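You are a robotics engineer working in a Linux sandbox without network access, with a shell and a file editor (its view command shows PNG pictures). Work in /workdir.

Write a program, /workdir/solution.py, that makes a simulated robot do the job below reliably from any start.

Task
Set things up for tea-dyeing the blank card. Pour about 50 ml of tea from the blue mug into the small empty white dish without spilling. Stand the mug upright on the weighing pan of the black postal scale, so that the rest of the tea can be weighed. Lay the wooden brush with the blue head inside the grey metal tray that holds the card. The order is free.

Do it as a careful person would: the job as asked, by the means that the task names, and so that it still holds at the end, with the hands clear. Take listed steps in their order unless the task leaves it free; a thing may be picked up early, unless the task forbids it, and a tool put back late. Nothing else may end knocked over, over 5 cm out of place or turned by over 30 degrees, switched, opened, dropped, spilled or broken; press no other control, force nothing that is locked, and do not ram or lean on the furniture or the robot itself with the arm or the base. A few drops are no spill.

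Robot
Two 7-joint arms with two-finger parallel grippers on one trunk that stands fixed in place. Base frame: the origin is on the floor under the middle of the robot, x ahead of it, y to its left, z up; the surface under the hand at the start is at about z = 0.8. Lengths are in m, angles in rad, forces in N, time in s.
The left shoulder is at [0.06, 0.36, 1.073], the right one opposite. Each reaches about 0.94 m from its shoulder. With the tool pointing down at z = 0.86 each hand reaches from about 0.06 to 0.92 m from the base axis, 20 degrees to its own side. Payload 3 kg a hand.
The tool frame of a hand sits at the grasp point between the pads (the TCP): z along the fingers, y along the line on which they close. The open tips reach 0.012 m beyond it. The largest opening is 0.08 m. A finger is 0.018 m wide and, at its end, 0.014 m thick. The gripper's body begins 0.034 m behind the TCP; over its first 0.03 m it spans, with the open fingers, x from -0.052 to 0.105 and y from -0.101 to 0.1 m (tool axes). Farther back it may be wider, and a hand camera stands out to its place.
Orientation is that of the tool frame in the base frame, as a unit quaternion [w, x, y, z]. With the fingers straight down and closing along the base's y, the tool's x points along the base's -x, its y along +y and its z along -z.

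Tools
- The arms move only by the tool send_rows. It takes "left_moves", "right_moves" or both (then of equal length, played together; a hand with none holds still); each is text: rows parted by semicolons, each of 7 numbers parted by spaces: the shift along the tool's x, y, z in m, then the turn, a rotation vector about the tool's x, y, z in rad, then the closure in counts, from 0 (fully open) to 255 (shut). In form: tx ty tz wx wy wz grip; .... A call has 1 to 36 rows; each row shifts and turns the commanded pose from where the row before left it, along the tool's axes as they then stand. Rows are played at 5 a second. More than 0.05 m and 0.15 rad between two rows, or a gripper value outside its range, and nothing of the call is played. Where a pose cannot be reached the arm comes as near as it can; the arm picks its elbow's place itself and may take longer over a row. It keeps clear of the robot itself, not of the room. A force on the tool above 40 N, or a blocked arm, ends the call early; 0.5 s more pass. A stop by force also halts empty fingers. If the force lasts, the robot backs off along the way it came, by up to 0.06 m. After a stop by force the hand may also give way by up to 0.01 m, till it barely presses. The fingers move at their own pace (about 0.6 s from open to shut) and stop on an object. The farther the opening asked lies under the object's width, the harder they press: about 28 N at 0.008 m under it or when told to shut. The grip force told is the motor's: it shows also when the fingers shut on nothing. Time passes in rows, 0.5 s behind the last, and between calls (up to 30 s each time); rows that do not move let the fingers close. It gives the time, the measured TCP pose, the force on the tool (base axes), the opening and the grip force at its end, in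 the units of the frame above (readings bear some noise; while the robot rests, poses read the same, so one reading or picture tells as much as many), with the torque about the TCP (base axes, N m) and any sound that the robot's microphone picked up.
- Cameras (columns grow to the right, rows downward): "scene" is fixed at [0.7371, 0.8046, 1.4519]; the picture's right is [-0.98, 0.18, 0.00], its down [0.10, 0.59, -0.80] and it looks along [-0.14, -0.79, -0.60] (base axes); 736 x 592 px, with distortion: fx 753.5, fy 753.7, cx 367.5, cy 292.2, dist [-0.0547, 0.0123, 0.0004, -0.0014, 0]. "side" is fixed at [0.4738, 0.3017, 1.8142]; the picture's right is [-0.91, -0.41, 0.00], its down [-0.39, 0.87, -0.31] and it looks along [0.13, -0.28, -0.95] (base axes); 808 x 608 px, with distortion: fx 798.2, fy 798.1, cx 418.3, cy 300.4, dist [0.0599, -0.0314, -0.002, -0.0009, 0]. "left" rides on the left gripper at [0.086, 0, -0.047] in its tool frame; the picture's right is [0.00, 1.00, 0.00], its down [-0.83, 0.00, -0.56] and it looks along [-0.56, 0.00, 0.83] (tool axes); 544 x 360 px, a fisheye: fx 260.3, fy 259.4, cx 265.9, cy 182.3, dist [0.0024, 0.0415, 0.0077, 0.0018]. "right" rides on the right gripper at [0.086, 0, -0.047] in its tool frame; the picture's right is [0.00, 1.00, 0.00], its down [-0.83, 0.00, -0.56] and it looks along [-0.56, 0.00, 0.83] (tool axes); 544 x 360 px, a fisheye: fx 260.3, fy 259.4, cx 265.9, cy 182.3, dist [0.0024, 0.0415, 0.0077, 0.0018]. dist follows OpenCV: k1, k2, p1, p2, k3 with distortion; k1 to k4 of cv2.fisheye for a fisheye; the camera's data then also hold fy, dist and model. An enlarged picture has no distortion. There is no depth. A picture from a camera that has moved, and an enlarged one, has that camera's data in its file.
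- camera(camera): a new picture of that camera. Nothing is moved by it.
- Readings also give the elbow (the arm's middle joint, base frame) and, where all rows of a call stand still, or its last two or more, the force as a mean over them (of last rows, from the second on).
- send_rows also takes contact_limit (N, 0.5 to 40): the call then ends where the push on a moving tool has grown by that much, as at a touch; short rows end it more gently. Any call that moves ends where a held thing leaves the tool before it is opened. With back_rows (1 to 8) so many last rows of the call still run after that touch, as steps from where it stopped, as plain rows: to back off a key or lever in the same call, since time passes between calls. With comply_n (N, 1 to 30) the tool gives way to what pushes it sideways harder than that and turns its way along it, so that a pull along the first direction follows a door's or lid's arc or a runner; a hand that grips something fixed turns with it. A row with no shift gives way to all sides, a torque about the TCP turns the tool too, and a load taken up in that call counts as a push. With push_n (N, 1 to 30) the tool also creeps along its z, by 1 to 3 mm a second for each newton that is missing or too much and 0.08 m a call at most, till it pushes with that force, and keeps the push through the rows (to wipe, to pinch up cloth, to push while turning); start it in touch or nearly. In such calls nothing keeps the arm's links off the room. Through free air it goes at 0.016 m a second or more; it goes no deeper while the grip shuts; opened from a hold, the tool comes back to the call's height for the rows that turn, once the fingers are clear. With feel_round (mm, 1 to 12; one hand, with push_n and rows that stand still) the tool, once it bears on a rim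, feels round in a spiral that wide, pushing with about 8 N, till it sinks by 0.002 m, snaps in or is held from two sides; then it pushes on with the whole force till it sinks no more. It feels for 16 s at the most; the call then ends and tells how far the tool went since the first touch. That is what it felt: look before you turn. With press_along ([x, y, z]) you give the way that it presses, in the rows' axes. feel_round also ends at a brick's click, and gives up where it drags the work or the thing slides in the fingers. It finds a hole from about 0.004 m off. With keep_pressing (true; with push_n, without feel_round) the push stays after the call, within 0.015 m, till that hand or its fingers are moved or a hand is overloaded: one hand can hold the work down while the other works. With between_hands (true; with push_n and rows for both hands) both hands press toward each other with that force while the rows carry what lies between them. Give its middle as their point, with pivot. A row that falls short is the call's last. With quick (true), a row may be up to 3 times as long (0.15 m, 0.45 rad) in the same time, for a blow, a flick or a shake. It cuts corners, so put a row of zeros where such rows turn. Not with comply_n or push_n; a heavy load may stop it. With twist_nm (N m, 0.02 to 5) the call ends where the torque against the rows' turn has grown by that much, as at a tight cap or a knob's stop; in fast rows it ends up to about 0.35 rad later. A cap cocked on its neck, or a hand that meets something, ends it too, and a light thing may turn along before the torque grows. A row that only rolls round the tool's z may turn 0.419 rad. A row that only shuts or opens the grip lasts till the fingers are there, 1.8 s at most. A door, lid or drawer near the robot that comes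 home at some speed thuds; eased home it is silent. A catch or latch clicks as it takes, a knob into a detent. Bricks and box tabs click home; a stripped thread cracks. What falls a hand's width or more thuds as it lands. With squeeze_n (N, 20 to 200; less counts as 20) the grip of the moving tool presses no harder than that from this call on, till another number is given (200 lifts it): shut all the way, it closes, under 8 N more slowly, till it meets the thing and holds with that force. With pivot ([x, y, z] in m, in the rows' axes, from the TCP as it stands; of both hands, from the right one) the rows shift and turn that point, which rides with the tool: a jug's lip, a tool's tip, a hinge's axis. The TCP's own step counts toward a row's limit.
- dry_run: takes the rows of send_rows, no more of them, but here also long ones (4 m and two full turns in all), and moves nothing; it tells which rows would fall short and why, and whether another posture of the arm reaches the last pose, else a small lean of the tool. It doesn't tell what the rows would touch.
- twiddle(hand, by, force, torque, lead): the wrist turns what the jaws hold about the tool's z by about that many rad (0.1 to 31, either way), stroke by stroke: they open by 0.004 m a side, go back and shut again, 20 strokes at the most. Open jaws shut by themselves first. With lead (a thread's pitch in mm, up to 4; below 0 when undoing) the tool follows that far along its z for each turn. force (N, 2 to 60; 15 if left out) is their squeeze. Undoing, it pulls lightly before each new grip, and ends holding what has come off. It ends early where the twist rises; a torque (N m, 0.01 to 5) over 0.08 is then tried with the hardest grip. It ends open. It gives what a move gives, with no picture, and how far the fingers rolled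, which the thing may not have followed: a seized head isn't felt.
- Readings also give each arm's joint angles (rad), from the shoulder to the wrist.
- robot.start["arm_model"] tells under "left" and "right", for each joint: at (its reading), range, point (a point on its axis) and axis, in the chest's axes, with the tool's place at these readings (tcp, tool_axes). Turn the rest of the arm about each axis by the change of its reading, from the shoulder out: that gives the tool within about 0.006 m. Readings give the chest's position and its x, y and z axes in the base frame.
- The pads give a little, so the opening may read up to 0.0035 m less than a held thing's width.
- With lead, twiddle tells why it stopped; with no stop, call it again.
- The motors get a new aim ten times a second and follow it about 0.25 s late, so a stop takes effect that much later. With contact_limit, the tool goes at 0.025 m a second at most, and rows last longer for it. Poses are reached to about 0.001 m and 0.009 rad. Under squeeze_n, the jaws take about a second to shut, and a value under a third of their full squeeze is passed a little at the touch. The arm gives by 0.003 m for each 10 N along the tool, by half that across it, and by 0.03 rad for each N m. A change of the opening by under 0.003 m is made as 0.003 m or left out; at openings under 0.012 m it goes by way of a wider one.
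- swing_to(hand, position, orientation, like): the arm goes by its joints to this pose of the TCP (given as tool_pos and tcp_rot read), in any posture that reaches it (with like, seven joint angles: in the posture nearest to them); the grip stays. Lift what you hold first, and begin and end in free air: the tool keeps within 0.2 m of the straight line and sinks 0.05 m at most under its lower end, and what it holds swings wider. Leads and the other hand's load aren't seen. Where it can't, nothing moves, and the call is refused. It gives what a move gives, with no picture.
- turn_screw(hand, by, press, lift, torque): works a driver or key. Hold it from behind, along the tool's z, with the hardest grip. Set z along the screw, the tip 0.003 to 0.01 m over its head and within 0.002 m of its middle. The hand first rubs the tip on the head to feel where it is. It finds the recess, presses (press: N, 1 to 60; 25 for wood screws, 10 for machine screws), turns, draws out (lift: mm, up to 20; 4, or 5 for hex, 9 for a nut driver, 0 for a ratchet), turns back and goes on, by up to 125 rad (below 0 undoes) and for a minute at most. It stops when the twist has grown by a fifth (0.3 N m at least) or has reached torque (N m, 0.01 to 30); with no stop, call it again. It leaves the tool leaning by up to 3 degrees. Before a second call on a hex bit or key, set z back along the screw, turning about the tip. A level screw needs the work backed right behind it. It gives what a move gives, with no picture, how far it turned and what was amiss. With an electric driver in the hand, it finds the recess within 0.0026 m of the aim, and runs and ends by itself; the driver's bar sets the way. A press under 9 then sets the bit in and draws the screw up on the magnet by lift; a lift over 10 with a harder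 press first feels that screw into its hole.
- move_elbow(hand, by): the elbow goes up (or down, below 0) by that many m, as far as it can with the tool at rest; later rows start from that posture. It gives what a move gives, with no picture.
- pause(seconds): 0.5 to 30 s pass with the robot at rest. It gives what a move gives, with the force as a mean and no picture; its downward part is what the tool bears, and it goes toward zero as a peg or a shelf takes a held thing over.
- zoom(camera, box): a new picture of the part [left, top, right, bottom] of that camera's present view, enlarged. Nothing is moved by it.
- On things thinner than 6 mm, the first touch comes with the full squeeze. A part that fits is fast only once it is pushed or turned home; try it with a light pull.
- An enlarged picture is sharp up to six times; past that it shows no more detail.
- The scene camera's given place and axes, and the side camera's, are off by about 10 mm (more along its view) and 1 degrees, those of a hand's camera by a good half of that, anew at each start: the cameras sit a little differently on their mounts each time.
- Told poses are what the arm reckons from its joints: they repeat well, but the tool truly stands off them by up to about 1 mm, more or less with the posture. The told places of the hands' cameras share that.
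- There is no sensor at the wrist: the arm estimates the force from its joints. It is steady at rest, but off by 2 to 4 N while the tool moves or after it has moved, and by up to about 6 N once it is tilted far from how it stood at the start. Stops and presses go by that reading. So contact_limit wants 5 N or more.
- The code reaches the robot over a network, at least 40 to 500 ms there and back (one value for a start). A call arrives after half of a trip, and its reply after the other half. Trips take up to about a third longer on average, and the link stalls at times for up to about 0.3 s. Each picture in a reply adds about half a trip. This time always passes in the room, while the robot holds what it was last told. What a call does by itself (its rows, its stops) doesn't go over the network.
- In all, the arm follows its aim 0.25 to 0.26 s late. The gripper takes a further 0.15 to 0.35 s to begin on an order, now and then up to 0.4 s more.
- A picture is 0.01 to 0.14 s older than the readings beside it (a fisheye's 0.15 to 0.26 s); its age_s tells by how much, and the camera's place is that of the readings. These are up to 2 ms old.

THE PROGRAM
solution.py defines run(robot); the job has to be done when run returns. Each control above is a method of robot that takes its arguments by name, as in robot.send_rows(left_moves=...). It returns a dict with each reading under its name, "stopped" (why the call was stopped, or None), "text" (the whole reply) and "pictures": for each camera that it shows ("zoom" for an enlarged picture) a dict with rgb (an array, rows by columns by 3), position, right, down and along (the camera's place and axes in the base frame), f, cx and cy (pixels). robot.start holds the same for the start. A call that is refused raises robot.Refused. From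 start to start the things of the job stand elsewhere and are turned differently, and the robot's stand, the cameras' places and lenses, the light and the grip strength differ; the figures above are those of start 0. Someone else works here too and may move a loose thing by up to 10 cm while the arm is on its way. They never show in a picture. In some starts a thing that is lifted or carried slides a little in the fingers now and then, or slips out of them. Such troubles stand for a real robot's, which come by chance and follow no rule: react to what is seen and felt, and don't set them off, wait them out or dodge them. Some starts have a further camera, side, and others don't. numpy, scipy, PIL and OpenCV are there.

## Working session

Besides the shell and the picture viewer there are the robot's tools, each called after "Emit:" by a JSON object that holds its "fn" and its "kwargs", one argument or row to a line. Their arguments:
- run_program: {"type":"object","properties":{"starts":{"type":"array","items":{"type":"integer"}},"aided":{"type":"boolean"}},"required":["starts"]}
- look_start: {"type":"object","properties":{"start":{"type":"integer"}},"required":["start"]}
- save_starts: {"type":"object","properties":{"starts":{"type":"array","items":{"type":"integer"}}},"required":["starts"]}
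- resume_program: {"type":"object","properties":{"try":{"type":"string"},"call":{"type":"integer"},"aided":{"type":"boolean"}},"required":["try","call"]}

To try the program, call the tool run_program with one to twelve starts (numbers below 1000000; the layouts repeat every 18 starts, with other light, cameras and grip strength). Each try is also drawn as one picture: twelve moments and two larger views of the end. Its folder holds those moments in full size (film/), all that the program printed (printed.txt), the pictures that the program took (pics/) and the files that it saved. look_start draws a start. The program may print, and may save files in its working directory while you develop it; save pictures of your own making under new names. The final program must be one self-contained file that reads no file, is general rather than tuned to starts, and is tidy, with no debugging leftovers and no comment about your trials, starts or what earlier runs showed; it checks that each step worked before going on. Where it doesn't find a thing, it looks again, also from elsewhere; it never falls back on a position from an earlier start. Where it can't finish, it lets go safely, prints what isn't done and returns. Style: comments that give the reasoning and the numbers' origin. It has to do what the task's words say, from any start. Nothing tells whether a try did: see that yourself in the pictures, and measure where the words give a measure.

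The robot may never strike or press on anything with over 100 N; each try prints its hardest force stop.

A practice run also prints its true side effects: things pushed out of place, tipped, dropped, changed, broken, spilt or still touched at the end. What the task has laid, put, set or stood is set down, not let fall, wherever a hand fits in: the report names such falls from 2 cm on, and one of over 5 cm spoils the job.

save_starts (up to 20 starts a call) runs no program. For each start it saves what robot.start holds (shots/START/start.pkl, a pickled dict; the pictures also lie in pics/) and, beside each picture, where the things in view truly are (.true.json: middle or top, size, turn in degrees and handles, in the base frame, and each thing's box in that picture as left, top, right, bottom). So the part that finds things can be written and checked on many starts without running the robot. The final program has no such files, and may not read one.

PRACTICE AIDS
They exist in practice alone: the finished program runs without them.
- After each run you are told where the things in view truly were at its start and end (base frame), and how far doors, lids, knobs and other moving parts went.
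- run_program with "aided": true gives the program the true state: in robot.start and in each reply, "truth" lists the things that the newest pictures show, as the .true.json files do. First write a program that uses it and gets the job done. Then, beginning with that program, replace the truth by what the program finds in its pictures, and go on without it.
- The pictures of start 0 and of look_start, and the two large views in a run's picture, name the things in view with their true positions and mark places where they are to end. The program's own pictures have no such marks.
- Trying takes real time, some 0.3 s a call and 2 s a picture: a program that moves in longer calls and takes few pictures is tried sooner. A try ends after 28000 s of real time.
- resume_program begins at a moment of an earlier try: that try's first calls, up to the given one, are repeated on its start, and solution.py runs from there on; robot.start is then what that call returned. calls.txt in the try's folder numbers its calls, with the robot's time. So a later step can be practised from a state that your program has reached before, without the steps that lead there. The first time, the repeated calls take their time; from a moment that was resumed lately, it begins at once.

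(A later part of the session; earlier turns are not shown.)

```bash
cd /workdir/dev && cat src/c_cal.py src/j_run.py src/z_dev.py lib.py; cat build.sh; ls; ls ../runs | tail -30
```

```text
# ------------------------------------------------------------------ the hand's own camera

# The camera's told axes (columns: right, down, along) and place in the tool frame.
CAMERA_AXES = np.array([[0.0, -0.8269, -0.5624], [1.0, 0.0, 0.0], [0.0, -0.5624, 0.8269]])
CAMERA_PLACE = np.array([0.0857, 0.0, -0.0478])
# The black pad of a fully open finger, as a box in the tool frame (measured in its pictures).
PAD_X, PAD_INNER, PAD_OUTER, PAD_TOP, PAD_END = 0.0092, 0.0401, 0.0485, -0.005, 0.009


def pad_outline():
    """The edges of both pads that the camera sees against something lighter."""
    x, inner, outer, top, end = PAD_X, PAD_INNER, PAD_OUTER, PAD_TOP, PAD_END
    edges = [((x, outer, top + 0.002), (x, outer, end - 0.002), (0, 1, 0)),
             ((x, inner + 0.001, end), (x, outer - 0.0015, end), (0, 0, 1)),
             ((-x, inner + 0.001, top), (-x, outer - 0.002, top), (0, 0, -1)),
             ((-x, inner, top + 0.001), (-x, inner, top + 0.005), (0, -1, 0)),
             ((0.003 - x, outer, top), (x - 0.003, outer, top), (0, 1, 0))]
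    rows = [np.array([point, unit(np.subtract(last, first)), outward]) * (1, side, 1)
            for side in (1, -1) for first, last, outward in edges
            for point in np.linspace(first, last, 6)]
    return tuple(np.stack(rows, 1))


def measure_mount(picture):
    """How the camera sits off its told place, from where it sees the open fingers' pads.

    The told place is off by up to 15 mm. Tied to the pads, whatever lies near the fingers is
    measured to about a millimetre. Gives the mount and the share of the pads' edges found.
    """
    view = View({**picture, "position": np.zeros(3), "right": (1, 0, 0), "down": (0, 1, 0),
                 "along": (0, 0, 1)})
    points, tangents, outward = pad_outline()

    def model(mount):
        axes = CAMERA_AXES @ turn(mount[3:])
        return (points - CAMERA_PLACE - CAMERA_AXES @ mount[:3]) @ axes, tangents @ axes, outward @ axes

    image = cv2.GaussianBlur(view.brightness(), (0, 0), 0.7)
    across, along = np.arange(-0.012, 0.0121, 0.001), np.arange(-0.020, 0.0201, 0.002)
    shifts = np.stack(np.meshgrid(across, across, along), -1).reshape(-1, 3)
    normals = outline_in_picture(view, model(np.zeros(6)))[1]
    pixels = view.pixels(model(np.zeros(6))[0] - shifts[:, None])
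    step = sample(image, pixels + 2.5 * normals) - sample(image, pixels - 2.5 * normals)
    start = np.r_[shifts[np.clip(step, -0.5, 0.7).mean(1).argmax()], np.zeros(3)]
    mount, on_edge = fit_outline(view, image, model, start, [0.005] * 6, (4, 2, 2), 0.05)
    return mount, on_edge.mean()


def in_sight(view, points):
    """Which points a camera sees, past its own hand and whatever else hides them."""
    pixels = view.pixels(points)
    seen = view.shows(pixels)
    if view.hiding:
        seen &= sample(cv2.dilate(view.shadow(view.hiding), np.ones((9, 9))), pixels) < 0.5
    if view.opening is None:
        return seen
    sight = unit((np.asarray(points) - view.position) @ view.axes)
    in_tool = sight @ CAMERA_AXES.T
    # Where the line of sight crosses the plane of the fingers.
    crossing = CAMERA_PLACE + in_tool * (CAMERA_PLACE[0] / np.maximum(-in_tool[..., :1], 1e-6))
    y, z = np.abs(crossing[..., 1]), crossing[..., 2]
    hidden = (z < -0.022) | ((z < 0.020) & (y > view.opening / 2 - 0.012) & (y < view.opening / 2 + 0.045))
    return seen & (sight[..., 2] > 0.38) & ~hidden


def run(robot):
    def attempt(step, *arguments):
        try:
            step(*arguments)
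        except (Trouble, robot.Refused) as trouble:
            print("Trouble:", trouble)

    np.set_printoptions(suppress=True, linewidth=200, legacy="1.25")  #DEV
    room = Room(robot)
    jobs = left = [TeaJob(room), BrushJob(room)]
    jobs = left = [job for job in jobs if type(job).__name__ not in DEVOPT.get("skip", "")]  #DEV
    for _ in range(3):
        for job in left:
            attempt(job.do)
            attempt(job.let_go)
        # Someone else works here too, so all is looked over at the end, and put right if need be.
        attempt(room.survey, "mug", "scale", "brush", "tray")
        left = [job for job in jobs if job.undone()]
        if not left:
            break
    for arm in room.arms:
        attempt(room.rest, arm)
    for job in left:
        print("Not done:", "; ".join(job.undone()))
DEVOPT = {}
TRUTH = {}
def report(room, seen):
    def f(t): return None if t is None else '(%.3f %.3f %.0f)' % (*t.place[:2], np.degrees(t.yaw))
    print('wall %.3f' % room.wall, *[n + ' ' + str(f(seen.get(n))) for n in ('scale', 'tray', 'dish', 'mug', 'brush')], [k + f(b) for k, l in room.bystanders.items() for b in l[:1]])
def dev_display(job):
    if not DEVOPT.get('display'): return
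    arm, room = job.arm, job.room
    d = room.scale.place + SCALE_DISPLAY * heading(room.scale.yaw)
    view = room.look_at(arm, (d + room.dish.place) / 2 + [0.05, 0, 0], 0.25)
    ims = []
    for c, hx, hy, r in ((d, 0.018, 0.04, 0.05), (room.dish.place - 0.025 * UP, 0.11, 0.11, 0.15)):
        z = arm.zoom(view, c, r)
        P = c + np.stack(np.meshgrid(np.linspace(hx, -hx, int(200 * hx / hy)), np.linspace(hy, -hy, 200), [0.0], indexing='ij'), -1)[:, :, 0]
        im = sample(z.rgb, z.pixels(P))
        ims.append(np.clip(im / np.percentile(im, 90) * 220, 0, 255).astype(np.uint8))
    for az, col in zip(DEVOPT.get('marks', ()), ((255, 0, 0), (0, 160, 0))):
        u = -heading(az)[1::-1]
        cv2.line(ims[1], tuple((100 - 92 * u).astype(int).tolist()), tuple((100 - 100 * u).astype(int).tolist()), col, 2)
    job.shown = getattr(job, 'shown', 0) + 1
    cv2.imwrite('display%d.png' % job.shown, np.vstack(ims)[..., ::-1])
import pickle as _pk
_count = [0]
def _record(f):
    def g(view, *args, **kw):
        if DEVOPT.get('record'):
            _count[0] += 1
            v = {k: x for k, x in view.__dict__.items() if k not in ('rgb', 'balanced', 'colours')}
            a = [('Thing', dict(x.__dict__)) if isinstance(x, Thing) else x for x in args]
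            _pk.dump((v, a), open('rec%02d_%s.pkl' % (_count[0], f.__name__), 'wb'))
        return f(view, *args, **kw)
    return g
fit_mug, fit_rim, confirm_dish, tea_depth, still_there, shows_brush = map(_record, (fit_mug, fit_rim, confirm_dish, tea_depth, still_there, shows_brush))
import builtins as _b
def print(*a, **k):
    with open('log.txt', 'a') as f: _b.print(*a, file=f)
    if a and str(a[0]).startswith(('Not done', 'Trouble', 'About')): _b.print(*a)
import glob, json, os, re, sys, pickle
for _f in sorted(glob.glob('/workdir/dev/src/[a-z]_*.py')): exec(open(_f).read())
np.set_printoptions(precision=4, suppress=True, linewidth=200)
def pic(f):
    f=f[:-4] if f.endswith('.png') else f
    p=json.load(open(f+'.json')); p['rgb']=cv2.imread(f+'.png')[...,::-1].copy()
    return p
def rundir(n): return glob.glob('/workdir/runs/%03d_*'%n)[0]
def pics(n): return sorted(glob.glob(rundir(n)+'/pics/*.png'))
def mount(n,h): return measure_mount(pic(rundir(n)+'/pics/000_'+h))[0]
def draw(view,outlines,gain=1.0,scale=1):
    im=np.clip(view.rgb*gain,0,255).astype(np.uint8)[...,::-1].copy()
    im=cv2.resize(im,None,fx=scale,fy=scale,interpolation=cv2.INTER_CUBIC)
    for pts,c in zip(outlines,[(0,0,255),(0,255,0),(0,255,255),(255,0,255)]):
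        for u in (view.pixels(pts)+0.5)*scale-0.5: cv2.circle(im,tuple(np.rint(u*16).astype(int)),12,c,-1,cv2.LINE_AA,4)
    return im
def rec(f):
    v,a=pickle.load(open(f,'rb')); view=View.__new__(View); view.__dict__.update(v); view.rgb=np.asarray(view.picture['rgb'],np.float32)
    def th(d):
        t=Thing.__new__(Thing); t.__dict__.update(d); return t
    return view,[th(x[1]) if isinstance(x,tuple) and len(x)==2 and isinstance(x[0],str) else x for x in a]
def recs(n,name=''): return sorted(glob.glob(rundir(n)+'/**/rec*%s.pkl'%name,recursive=True))
import builtins; P=builtins.print
#!/bin/bash
# build.sh [final] [extra python line]
cd /workdir/dev/src
if [ "$1" = final ]; then cat [a-y]_*.py | grep -v '#DEV' > /workdir/solution.py
else cat [a-z]_*.py > /workdir/solution.py; echo "$1" >> /workdir/solution.py; fi
python3 -m pyflakes /workdir/solution.py 2>/dev/null; python3 -c "import ast;ast.parse(open('/workdir/solution.py').read())"; wc -l /workdir/solution.py
base0.py
build.sh
cal1.py
common.py
disp.py
e1.py
e2.py
e3.py
e4.py
e5.py
e6.py
e7.py
ed.py
exp
fake.py
g1.py
hand.png
lg.sh
lib.py
m.png
m2.png
mont.py
montr.py
scene0.png
scene1.png
scene2.png
sim1.py
sm.py
src
src_v1
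src_v2
src_v3
src_v4
t1.py
t10.py
t11.py
t12.py
t13.py
t14.py
t15.py
t16.py
t17.pkl
t17.py
t18.py
t19.py
t2.py
t3.py
t4.py
t5.py
t6.py
t7.py
t8.py
t9.py
t_find.py
top.png
x.sh
030_start5408
031_start5409
031_start5410
031_start5411
031_start5412
031_start5413
031_start5414
031_start5415
031_start5416
031_start5417
032_start1
032_start10
032_start12
032_start14
032_start17
032_start4
032_start6
032_start9
033_start7200
033_start7201
033_start7202
033_start7203
033_start7204
033_start7205
033_start7206
033_start7207
033_start7208
033_start7209
033_start7210
033_start7211
```

```bash
cd /workdir/dev && cat src/h_mug.py
```

```text
# ------------------------------------------------------------------ the tea and the mug

POUR_ML = 50.0
POUR_SHORT_ML = 12.0        # if more than this is missing, the mug is poured from again
PINCH_OPENING = 0.033       # leaves 0.014 m to either side of the mug's wall
PINCH_DEPTH = 0.016         # deeper, and the tea would run against the gripper's body
# The mug may slide in the fingers. Down to the first depth the whole pads bear on its wall, which a
# pour needs; down to the second they hold it well enough to stand it on the pan.
FIRM_DEPTH, LEAST_DEPTH = 0.007, 0.002
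# A tilt is counted in ml: how much less the mug holds, tilted so far, than is in it.
# A trickle creeps down the mug's wall, so the stream is started and cut off within a few rows.
POUR_ONSET = np.array([-32.0, -22.0, -4.0, 15.0, 28.0, 31.0])
POUR_CUTOFF = np.array([8.0, 28.0, 52.0, 72.0, 84.0, 88.0])
POUR_STEP = 3.6             # a row; 18 ml a second make a stream that lands within the dish
POUR_LAG = 17.0             # what then stands above the lip, and stays in the mug when it tips back
POUR_LEAD = 0.011           # of the lip past the dish's middle, since the stream clings and falls short


def mug_points(handle):
    """The mug's body and the pieces of its handle, as clouds of points in the mug's own frame."""
    angles = np.linspace(0, 2 * np.pi, 24, endpoint=False)
    body = np.vstack([MUG_RADIUS * heading(angles) - depth * UP for depth in np.linspace(0, MUG_HEIGHT, 5)])
    arc = heading(handle) * MUG_HANDLE[:, :1] + (MUG_HANDLE[:, 1:] - MUG_HEIGHT) * UP
    knots = arc[:, None] + 0.009 * np.vstack([np.eye(3), -np.eye(3)])
    return [body, *np.concatenate([knots[:-1], knots[1:]], 1)]


def pouring_tilts(volume, amount):
    """The tilt for each row of a pour, from just short of the first drop back to there."""
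    most = amount + POUR_LAG
    steady = np.linspace(POUR_ONSET[-1], most, round((most - POUR_ONSET[-1]) / POUR_STEP) + 1)
    return tilt_holding(volume - np.r_[POUR_ONSET[:-1], steady, most - POUR_CUTOFF])


class Pour:
    """The mug's poses in a pour toward `azimuth`: it tips over its foot from beside the dish."""

    def __init__(self, room, azimuth, tilts):
        self.room, self.azimuth, self.tilts = room, azimuth, tilts
        foot = room.dish.place + (POUR_LEAD - MUG_HEIGHT * np.sin(tilts[0]) - MUG_BODY) * heading(azimuth)
        self.ground = room.ground(foot, MUG_RADIUS + 0.015, room.dish)

    def mug(self, tilt):
        dish = self.room.dish.place
        lead = POUR_LEAD - MUG_HEIGHT * max(np.sin(self.tilts[0]) - np.sin(tilt), 0.0)
        rise = MUG_HEIGHT * np.cos(tilt)
        # As low as it goes: the wall 0.007 m over the dish's rim, the foot 0.01 m over the ground.
        over_dish = dish[2] + 0.007 + min(rise, (DISH_RADIUS + lead) / max(np.tan(tilt), 1e-6))
        lip = (*(dish + lead * heading(self.azimuth))[:2], max(over_dish, self.ground + 0.01 + rise))
        return frame(lip, turn(self.azimuth * UP) @ turn([0.0, tilt, 0.0])) @ frame([-MUG_BODY, 0.0, 0.0])

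    def tools(self, tilts, held):
        return [self.mug(tilt) @ np.linalg.inv(held) for tilt in tilts]

    def tipping(self, first, last, held):
        return self.tools(first + (last - first) * eased(abs(last - first) / 0.45), held)

    def stream(self, held, droop):
        """The tool's poses while the tea runs, for a mug that has drooped so far toward its lip.

        As the mug's middle passes under the fingers, its weight takes most of the droop back.
        """
        deepest = np.maximum.accumulate(self.tilts) - self.tilts[0]
        return self.tools(self.tilts + 0.75 * np.clip(droop, 0.0, 0.1) * deepest / deepest[-1], held)


class TeaJob:
    """Pours from the mug and stands it on the scale.

    The mug is too wide for the fingers, so they pinch its wall at the rim, and it is poured over
    the opposite side: that way its weight bears on the pads' faces and can't twist it between them.
    """

    def __init__(self, room):
        self.room = room
        self.volume = None      # ml in the mug, as last seen
        self.poured = 0.0       # ml that have gone into the dish
        self.tipped = False     # whether the mug has been poured from since it was last looked into
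        self.arm = None
        self.handle = 0.0       # the handle's direction in the held mug's frame, whose x points to the lip
        self.pinched = None     # the mug's pose in the tool frame before it was lifted
        self.pouring = False    # whether it was pinched to be poured from
        self.view = None        # the last picture of the held mug

    def missing(self):
        """The ml that are still to be poured."""
        return POUR_ML - self.poured if self.poured < POUR_ML - POUR_SHORT_ML else 0.0

    def pan(self):
        return self.room.scale.place + SCALE_PAN * heading(self.room.scale.yaw)

    def on_pan(self):
        """The pan is 0.14 m wide, so that near its middle the mug's foot is within its edge."""
        return self.room.mug and self.room.scale and level_distance(self.room.mug.place, self.pan()) < 0.033

    def standing_options(self, arm, held):
        """Ways to stand the mug on the pan, as (cost, arm, tool pose)."""
        options, tool = [], np.linalg.inv(held)
        outward = bearing(self.pan() - arm.shoulder)
        for yaw in outward + np.radians(np.arange(-60, 61, 15)):
            for nearer in (0.0, 0.02):
                rim = self.pan() - nearer * heading(outward) + MUG_HEIGHT * UP
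                pose = level_pose(rim, yaw - tool_yaw(tool)) @ tool
                cost = 0.3 * abs(yaw - outward) + 30 * nearer + penalty(arm.spare_reach(raised(pose, 0.06)), 0.005, 0.03)
                options.append((cost, arm, [pose]))
        return options

    def pouring_options(self, arm, held, volume):
        """Ways to pour, as (cost, arm, tool poses, Pour). Across the arm the wrist turns most freely."""
        room, options = self.room, []
        tilts = pouring_tilts(volume, self.missing())
        outward = bearing(room.dish.place - arm.shoulder)
        for swing in np.radians([0, -15, 15, -30, 30, -50, 50]):
            pour = Pour(room, outward + swing + arm.side * np.pi / 2, tilts)
            poses = pour.tools([0.0, tilts[0], tilts.max()], held)
            cost = abs(swing) + penalty(min(map(arm.spare_reach, poses)), 0.01, 0.04)
            cost += penalty(min(room.clearance(placed(pose, HAND), room.mug) for pose in poses), 0.003, 0.015)
            options.append((cost, arm, poses, pour))
        return options

    def plan_pinch(self):
        """The arm, its tool pose, the mug's pose in the tool, and whether it will be poured from that hold.

        Where the wall or the handle leaves no hold to pour from, any hold will do to bring the mug
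        out onto the pan, which has room all round for a better one.
        """
        room, mug, carrying, pouring = self.room, self.room.mug, [], []
        volume = self.volume or held_volume(0.0) / 2
        freeboard = MUG_DEPTH * (1 - volume / held_volume(0.0))
        hand = np.vstack([HAND, finger_points(PINCH_OPENING)])
        for arm, side, pitch in itertools.product(room.arms, (1, -1), np.arange(0.1, 0.56, 0.05)):
            # The gripper's body stays off the rim, and the fingertips out of the tea.
            depth = min(PINCH_DEPTH, (0.034 - MUG_RADIUS * np.sin(pitch)) / np.cos(pitch) - 0.004,
                        max(freeboard - 0.017, 0.010))
            pinch = tool_pose([-MUG_GLAZE, 0.0, -depth], -side * np.pi / 2, pitch)
            held = np.linalg.inv(pinch)
            stand = least_costly(self.standing_options(arm, held))
            pour = self.missing() and side == arm.side and least_costly(self.pouring_options(arm, held, volume))
            for yaw in np.radians(np.arange(-80, 81, 5)):
                lip = yaw + side * np.pi / 2
                grasp = level_pose(mug.place, lip) @ pinch
                # The handle must be off the fingers and, in a pour, off the stream.
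                handle = abs(np.degrees(wrap(mug.yaw - lip)))
                cost = (stand[0] + level_distance(arm.pose[:3, 3], mug.place) + pitch + 0.2 * abs(yaw)
                        + 50 * (PINCH_DEPTH - depth) + penalty(180 - handle, 34, 55)
                        + penalty(arm.spare_reach(raised(grasp, 0.06)), 0.003, 0.025))
                if np.isfinite(cost):
                    cost += penalty(room.clearance(placed(grasp, hand), mug), 0.004, 0.025)
                    poses = [grasp, raised(grasp, 0.06)]
                    carrying.append((cost, arm, poses + stand[2], held, False))
                    if pour:
                        cost += pour[0] + penalty(handle, 48, 70)
                        pouring.append((cost, arm, poses + pour[2] + stand[2], held, True))
        best = room.cheapest(pouring) or room.cheapest(carrying)
        if best is None:
            raise Trouble("neither hand can take hold of the mug")
        print("pinch", best[1].name, round(best[0], 2), np.round(best[2][0][:3, 3], 3), np.round(best[2][0][:3, 2], 2), best[4])  #DEV
        return best[1], best[2][0], best[3], best[4]

    def measure(self):
        """Look into the standing mug for its exact place and the ml it holds. False if that fails."""
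        room = self.room
        arm = self.arm = self.arm or self.plan_pinch()[0]
        for aside in (0.0, 0.05, -0.05):
            view = room.find_again(arm, "mug", 0.135, aside)
            if view is None:
                self.arm = None
                return False
            close = arm.zoom(view, room.mug.place - 0.01 * UP, 0.06)
            rim = fit_rim(close, room.mug)
            depth = None if rim is None else tea_depth(close, rim)
            if depth is not None:
                break
        else:
            return False
        room.mug.place[:2] = rim[:2]
        volume = held_volume(0.0) * (1 - depth / MUG_DEPTH)
        if self.tipped:
            self.poured += self.volume - volume
        elif self.volume is not None and volume < self.volume - POUR_SHORT_ML:
            print(f"About {self.volume - volume:.0f} ml of tea were spilt.")
        self.volume, self.tipped = volume, False
        print("volume", round(self.volume, 1), "poured", round(self.poured, 1))  #DEV
        return True

    def pinch(self):
        """Take hold of the standing mug. False, with the hand clear again, if it isn't where it was."""
        room, mug = self.room, self.room.mug
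        arm, grasp, held, self.pouring = self.plan_pinch()
        if self.on_pan() and not self.pouring:
            raise Trouble("neither hand can pour from the mug")
        standing = grasp @ held
        self.arm, self.handle = arm, wrap(mug.yaw - bearing(standing[:3, 0]))

        def in_place():
            seen, found = fit_mug(arm.look(), standing, self.handle, arm.pose[:3, 3], STANDING_SPREAD)
            return found > 0.5 and level_distance(seen[:3, 3], standing[:3, 3]) < 0.006

        arm.grip = grip_for(PINCH_OPENING)
        if room.travel(arm, raised(grasp, 0.045)) and in_place() and arm.go(grasp, contact_limit=8.0) and in_place():
            arm.set_grip(SHUT)
            print("pinched", arm.width)  #DEV
            # The wall is 0.004 m thick, and the flat pads bridge its curve.
            if 0.002 < arm.width < 0.010:
                arm.take(standing, mug_points(self.handle))
                room.mug, self.pinched = None, arm.held
                return True
        self.withdraw(raised(grasp, 0.065))
        return False

    def withdraw(self, pose):
        self.arm.set_grip(grip_for(PINCH_OPENING))
        self.arm.go(pose, speed=0.1)
        self.arm.set_grip(OPEN)

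    def in_fingers(self):
        return self.arm.width > 0.002

    def hangs_well(self, depth):
        """Look how the mug hangs now; whether the TCP is still that deep under its rim."""
        arm = self.arm
        if not self.in_fingers():
            return False
        self.view, tcp = arm.look(), arm.pose[:3, 3]
        guess = slid_mug(self.view, arm.load_pose(), self.handle, tcp)
        seen, found = fit_mug(self.view, guess, self.handle, tcp, HELD_SPREAD)
        if found < 0.5:
            return False
        arm.held = np.linalg.inv(arm.pose) @ seen
        self.view.hiding = arm.load()
        print('  held', arm.last["t"], np.round(np.linalg.inv(arm.held)[:3, 3] * 1000, 1), np.round(np.degrees(seen[2, :2]), 1), arm.width)  #DEV
        return -np.linalg.inv(arm.held)[2, 3] > depth

    def pour(self):
        """Pour what is missing. False, with nothing poured, if the mug has to be put down first."""
        room, arm = self.room, self.arm
        best = room.cheapest(self.pouring_options(arm, arm.held, self.volume))
        if best is None or not room.carry(arm, best[3].mug(0.0), lambda: self.hangs_well(FIRM_DEPTH)):
            return False
        pour, seen = best[3], room.dish_in_place(arm, self.view)
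        poses = pour.tipping(0.0, pour.tilts[0], arm.held)
        firm = arm.play(glide(arm.pose, poses[0], 0.06) + poses + poses[-1:]) and self.hangs_well(FIRM_DEPTH - 0.003)
        # Tipped, the mug hides another part of the dish.
        if firm and (seen or room.dish_in_place(arm, self.view)):
            poses = pour.stream(arm.held, step_between(self.pinched, arm.held)[4])
            print("pour", arm.last["t"], np.round(np.degrees([pour.tilts[0], pour.tilts.max(), step_between(self.pinched, arm.held)[4]]), 1))  #DEV
            arm.play(glide(arm.pose, poses[0], 0.06, 0.3) + poses[1:])
            self.tipped = True
        if self.in_fingers():
            arm.play(pour.tipping(np.arccos(arm.load_pose()[2, 2]), 0.0, arm.held))
        if firm and not self.tipped:
            self.put_aside(room.dish)
            room.look_for_missed(arm, "dish", 0.2)
        return self.tipped

    def take_to_scale(self):
        """Carry the mug to over the pan. False if it has to be put down elsewhere first."""
        room, arm = self.room, self.arm
        best = self.hangs_well(LEAST_DEPTH) and room.cheapest(self.standing_options(arm, arm.held))
        if not (best and room.carry(arm, best[2][0] @ arm.held, lambda: self.hangs_well(LEAST_DEPTH))):
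            return False
        if still_there(self.view, room.scale) or "scale" in room.hard_to_see:
            return True
        self.put_aside(room.scale)
        room.look_for_missed(arm, "scale", 0.25)
        return False

    def put_aside(self, missed=None):
        """Stand the mug on the nearest bare place, or on the pan if that is nearer."""
        room, arm = self.room, self.arm
        cost, _, (tool,) = least_costly(self.standing_options(arm, arm.held))
        on_pan = [tool @ arm.held] if np.isfinite(cost) and missed is not room.scale else []
        room.carry_aside(arm, self.in_fingers, missed, on_pan)
        self.set_down()

    def set_down(self):
        """Lower the mug till its weight is borne, and let go."""
        room, arm = self.room, self.arm
        if self.in_fingers():
            arm.feel_down(0.05)
        mug, arm.held = arm.load_pose(), None
        print("set", np.round(mug[:3, 3], 4), arm.last[arm.name + "_wrist_force"], arm.width)  #DEV
        self.withdraw(raised(arm.pose, 0.06))
        top = room.ground(mug[:3, 3], 0.0) + MUG_HEIGHT
        room.mug = Thing((*mug[:2, 3], top), bearing(mug[:3, 0]) + self.handle, radius=MUG_RADIUS)

    def let_go(self):
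        if self.arm is not None and self.arm.held is not None:
            self.put_aside()

    def undone(self):
        """What is left to do, by what was last seen."""
        left = [f"{self.missing():.0f} ml of tea are not poured"] if self.missing() else []
        return left if self.on_pan() else left + ["the mug is not on the scale"]

    def do(self):
        room = self.room
        if room.dish is None or room.mug is None or room.scale is None:
            room.survey("mug", "dish", "scale")
            room.align_fixed_cameras()
        for _ in range(12):
            if not self.measure():
                continue
            if not self.undone():
                room.find_again(self.arm, "scale", 0.25)
                if not self.undone():
                    dev_display(self)  #DEV
                    return
            if self.missing():
                room.align_fixed_cameras()
            if not self.pinch():
                continue
            self.arm.go(raised(self.arm.pose, CARRY_GAP), speed=0.04)
            if (not self.pouring or (self.hangs_well(FIRM_DEPTH) and self.pour())) and self.take_to_scale():
                self.set_down()
            self.let_go()
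```

```bash
cd /workdir/runs/033_start7205 && ls . pics | head -80; tail -40 log.txt; tail -45 calls.txt | cut -c1-150; cat printed.txt
```

```text
.:
calls.txt
display1.png
film
film.png
log.txt
pics
printed.txt
rec01_confirm_dish.pkl
rec02_confirm_dish.pkl
rec03_confirm_dish.pkl
rec04_fit_rim.pkl
rec05_tea_depth.pkl
rec06_confirm_dish.pkl
rec07_fit_mug.pkl
rec08_fit_mug.pkl
rec09_fit_mug.pkl
rec10_fit_mug.pkl
rec11_fit_mug.pkl
rec12_fit_mug.pkl
rec13_confirm_dish.pkl
rec14_confirm_dish.pkl
rec15_fit_mug.pkl
rec16_fit_mug.pkl
rec17_fit_mug.pkl
rec18_fit_mug.pkl
rec19_still_there.pkl
rec20_fit_rim.pkl
rec21_tea_depth.pkl
rec22_shows_brush.pkl
rec23_still_there.pkl
rec24_shows_brush.pkl
rec25_still_there.pkl
solution.py

pics:
000_left.json
000_left.png
000_right.json
000_right.png
000_scene.json
000_scene.png
000_side.json
000_side.png
003_left.json
003_left.png
004_right.json
004_right.png
005_zoom.json
005_zoom.png
007_zoom.json
007_zoom.png
008_zoom.json
008_zoom.png
014_left.json
014_left.png
015_zoom.json
015_zoom.png
016_zoom.json
016_zoom.png
019_left.json
019_left.png
022_left.json
022_left.png
026_left.json
026_left.png
029_left.json
029_left.png
032_left.json
032_left.png
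034_left.json
034_left.png
035_zoom.json
035_zoom.png
036_zoom.json
036_zoom.png
039_left.json
039_left.png
043_left.json
043_left.png
stopped left 59.4 stopped in row 10 (left hand): the force on the tool changed by as much as was asked; the commanded pose now lies on the row's line, as far along as t [0.514  0.2351 0.8994] [-0.7, -0.4, -1.8]
set [0.5233 0.271  0.913 ] [-0.7, -0.4, -1.8] 0.0044
again mug (array([0.5228, 0.2762, 0.913 ]), 144, 0.84)
rim [0.5277 0.2716 0.9112] 0.81
level 0.0538 0.048
volume 128.4 poured 50.8
again scale (array([0.5  , 0.274, 0.818]), 0, 0.72)
again brush (array([ 0.7271, -0.1093,  0.808 ]), 9, 1.81)
grasp right 0.59 [ 0.712 -0.112  0.812] yaw 9 pitch 0.0 0.042
shows wood 24 1.0
shows blue 24 1.0
stopped right 84.1 stopped in row 8 (right hand): the force on the tool changed by as much as was asked; the commanded pose now lies on the row's line, as far along as t [ 0.7121 -0.111   0.8124] [0.9, 0.7, 0.9]
touch [-0.0002  0.0006 -0.0001] [0.9, 0.7, 0.9]
shut 0.0163
leg 90.9 0.115 [ 0.639 -0.084  0.84 ] 0.0158
leg 93.3 0.115 [ 0.568 -0.057  0.839] 0.0158
leg 95.7 0.115 [ 0.5   -0.032  0.84 ] 0.0158
there [0.006 0.008 0.   ] 0.27 [-0.034  0.048  0.   ] 0.55
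leg 98.6 0.115 [ 0.568 -0.057  0.839] 0.0157
leg 101.1 0.115 [ 0.639 -0.083  0.84 ] 0.0157
leg 103.5 0.115 [ 0.712 -0.112  0.84 ] 0.0157
stopped right 108.1 stopped in row 19 (right hand): the force on the tool changed by as much as was asked; the commanded pose now lies on the row's line, as far along as  [ 0.7117 -0.1111  0.8158] [0.1, -1.2, 2.6]
lay [ 0.7117 -0.1111  0.8158] 0.0158 [0.1, -1.2, 2.6]
again tray (array([ 0.458, -0.03 ,  0.814]), 78, 0.74)
again brush (array([ 0.7305, -0.1079,  0.808 ]), 9, 1.82)
grasp right 0.52 [ 0.716 -0.11   0.812] yaw 9 pitch 0.0 0.042
shows wood 24 1.0
shows blue 24 1.0
stopped right 128.1 stopped in row 8 (right hand): the force on the tool changed by as much as was asked; the commanded pose now lies on the row's line, as far along as t [ 0.7155 -0.1104  0.8122] [0.1, -3.6, 1.3]
touch [-0.0002 -0.0003 -0.0003] [0.1, -3.6, 1.3]
shut 0.0163
leg 134.5 0.108 [ 0.626 -0.088  0.84 ] 0.0162
leg 136.9 0.108 [ 0.537 -0.066  0.839] 0.0162
leg 139.4 0.108 [ 0.449 -0.042  0.84 ] 0.0162
there [0.006 0.014 0.   ] 0.71 [0.006 0.014 0.   ] 0.71
stopped right 144.3 stopped in row 19 (right hand): the force on the tool changed by as much as was asked; the commanded pose now lies on the row's line, as far along as  [ 0.4496 -0.0418  0.8157] [2.7, -1.0, 1.8]
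lay [ 0.4496 -0.0418  0.8157] 0.0162 [2.7, -1.0, 1.8]
again tray (array([ 0.458, -0.024,  0.814]), 78, 0.76)
laid [ 0.4573 -0.0299  0.808 ] 53 0.0163
wall 0.828 scale (0.506 0.272 0) tray (0.458 -0.024 77) dish None mug (0.523 0.266 136) brush (0.457 -0.031 54) ['purple(0.724 -0.298 0)', 'green(0.488 -0.350 0)', 'red(0.535 0.426 0)', 'tin(0.734 0.348 0)']
71 90.9 s send_rows
72 93.3 s send_rows
73 95.7 s send_rows
74 95.8 s camera
75 98.6 s send_rows
76 101.1 s send_rows
77 103.5 s send_rows
78 108.1 s send_rows
79 109.1 s send_rows
80 110.3 s send_rows
81 112.1 s send_rows
82 113.7 s send_rows
83 113.9 s dry_run
84 117.2 s send_rows
85 117.2 s camera
86 118.2 s dry_run
87 121.0 s send_rows
88 121.2 s camera
89 121.8 s dry_run
90 123.4 s send_rows
91 123.5 s camera
92 125.8 s send_rows
93 128.1 s send_rows
94 129.1 s send_rows
95 130.8 s send_rows
96 132.0 s send_rows
97 132.1 s dry_run
98 134.5 s send_rows
99 136.9 s send_rows
100 139.4 s send_rows
101 139.5 s camera
102 144.3 s send_rows
103 145.3 s send_rows
104 146.6 s send_rows
105 148.4 s send_rows
106 150.0 s send_rows
107 150.1 s dry_run
108 152.4 s send_rows
109 152.5 s camera
110 156.3 s send_rows
111 158.3 s send_rows
112 158.4 s camera
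113 158.6 s camera
114 166.5 s send_rows
115 168.6 s send_rows
```

```bash
cd /workdir/runs/033_start7205 && ls pics | grep png | tail -22; ls film; cd ../033_start7202; ls pics | grep png | tail -22; tail -36 log.txt | cut -c1-200; cd /workdir/dev; cat mont.py
```

```text
035_zoom.png
036_zoom.png
039_left.png
043_left.png
047_left.png
049_left.png
058_left.png
059_zoom.png
062_left.png
065_left.png
067_zoom.png
068_zoom.png
073_right.png
076_right.png
088_right.png
102_right.png
106_right.png
109_right.png
121_right.png
131_right.png
134_left.png
135_right.png
00_0s.png
01_18s.png
02_29s.png
03_47s.png
04_59s.png
05_70s.png
06_84s.png
07_99s.png
08_114s.png
09_137s.png
10_152s.png
11_169s.png
031_left.png
032_zoom.png
035_left.png
039_left.png
043_left.png
045_left.png
054_left.png
055_zoom.png
059_left.png
062_left.png
063_zoom.png
064_zoom.png
069_right.png
073_right.png
088_right.png
106_right.png
109_right.png
113_right.png
125_right.png
134_right.png
138_left.png
139_right.png
again brush (array([ 0.7983, -0.206 ,  0.808 ]), -73, 1.88)
grasp right 2.73 [ 0.778 -0.139  0.815] yaw -63 pitch 0.4 0.045
shows wood 24 1.0
shows blue 12 0.89
stopped right 97.3 stopped in row 7 (right hand): the force on the tool changed by as much as was asked; the commanded pose now lies on the row's line, as far along as t [ 0.7774 -0.1385  0.8149] [0.0
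touch [-0.0007  0.0005 -0.0001] [0.0, -2.5, 0.7]
shut 0.0165
leg 104.7 0.126 [ 0.683 -0.16   0.828] 0.0165
leg 107.5 0.126 [ 0.605 -0.19   0.842] 0.0165
leg 110.4 0.126 [ 0.545 -0.223  0.843] 0.0165
leg 113.2 0.126 [ 0.503 -0.245  0.841] 0.0165
there [-0.014  0.004  0.   ] 0.07 [-0.078 -0.03   0.   ] 0.45
leg 116.9 0.125 [ 0.545 -0.221  0.842] 0.0165
leg 119.7 0.125 [ 0.604 -0.191  0.842] 0.0165
leg 122.5 0.125 [ 0.683 -0.16   0.842] 0.0165
leg 125.3 0.125 [ 0.777 -0.139  0.827] 0.0163
stopped right 128.0 stopped in row 9 (right hand): the force on the tool changed by as much as was asked; the commanded pose now lies on the row's line, as far along as t [ 0.7777 -0.1383  0.8177] [-0
lay [ 0.7777 -0.1383  0.8177] 0.0163 [-0.7, -1.4, -0.8]
detour [0.008 0.008 0.009 0.013]
again tray (array([ 0.47 , -0.204,  0.814]), -78, 0.76)
again brush (array([ 0.8072, -0.2042,  0.808 ]), -63, 1.86)
grasp right 1.72 [ 0.776 -0.142  0.815] yaw -63 pitch 0.4 0.042
shows wood 24 1.0
shows blue 24 0.87
stopped right 158.7 stopped in row 8 (right hand): the force on the tool changed by as much as was asked; the commanded pose now lies on the row's line, as far along as t [ 0.7761 -0.1415  0.8149] [2.
touch [ 0.0002  0.0001 -0.0001] [2.0, 0.7, -0.1]
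shut 0.0165
leg 166.4 0.125 [ 0.667 -0.2    0.828] 0.0163
leg 169.2 0.125 [ 0.541 -0.203  0.842] 0.0163
leg 172.1 0.125 [ 0.427 -0.148  0.842] 0.0163
there [0.002 0.006 0.   ] 0.81 [0.002 0.006 0.   ] 0.81
stopped right 177.2 stopped in row 18 (right hand): the force on the tool changed by as much as was asked; the commanded pose now lies on the row's line, as far along as  [ 0.4268 -0.1481  0.8183] [1.
lay [ 0.4268 -0.1481  0.8183] 0.0163 [1.1, -1.5, 2.2]
again tray (array([ 0.466, -0.2  ,  0.814]), -78, 0.81)
laid [ 0.468  -0.2048  0.808 ] -52 0.0142
wall 0.876 scale (0.592 0.168 0) tray (0.470 -0.196 -79) dish None mug (0.608 0.166 -60) brush (0.468 -0.204 -53) ['purple(0.807 -0.399 0)', 'green(0.536 -0.399 0)', 'red(0.597 0.374 0)', 'tin(0.820 0
import sys, cv2, numpy as np
# usage: mont.py out ncols cellh files...
out,nc,h=sys.argv[1],int(sys.argv[2]),int(sys.argv[3])
ims=[cv2.imread(f) for f in sys.argv[4:]]
ims=[cv2.resize(i,(int(i.shape[1]*h/i.shape[0]),h),interpolation=cv2.INTER_AREA) for i in ims]
rows=[np.hstack(ims[k:k+nc]) for k in range(0,len(ims),nc)]
W=max(r.shape[1] for r in rows)
cv2.imwrite(out,np.vstack([np.pad(r,((0,0),(0,W-r.shape[1]),(0,0))) for r in rows]))
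```

```bash
cd /workdir/runs && python3 ../dev/mont.py ../dev/m.png 2 480 033_start7205/pics/088_right.png 033_start7205/pics/121_right.png 033_start7202/pics/088_right.png 033_start7202/pics/125_right.png
```

```text
(no output)
```

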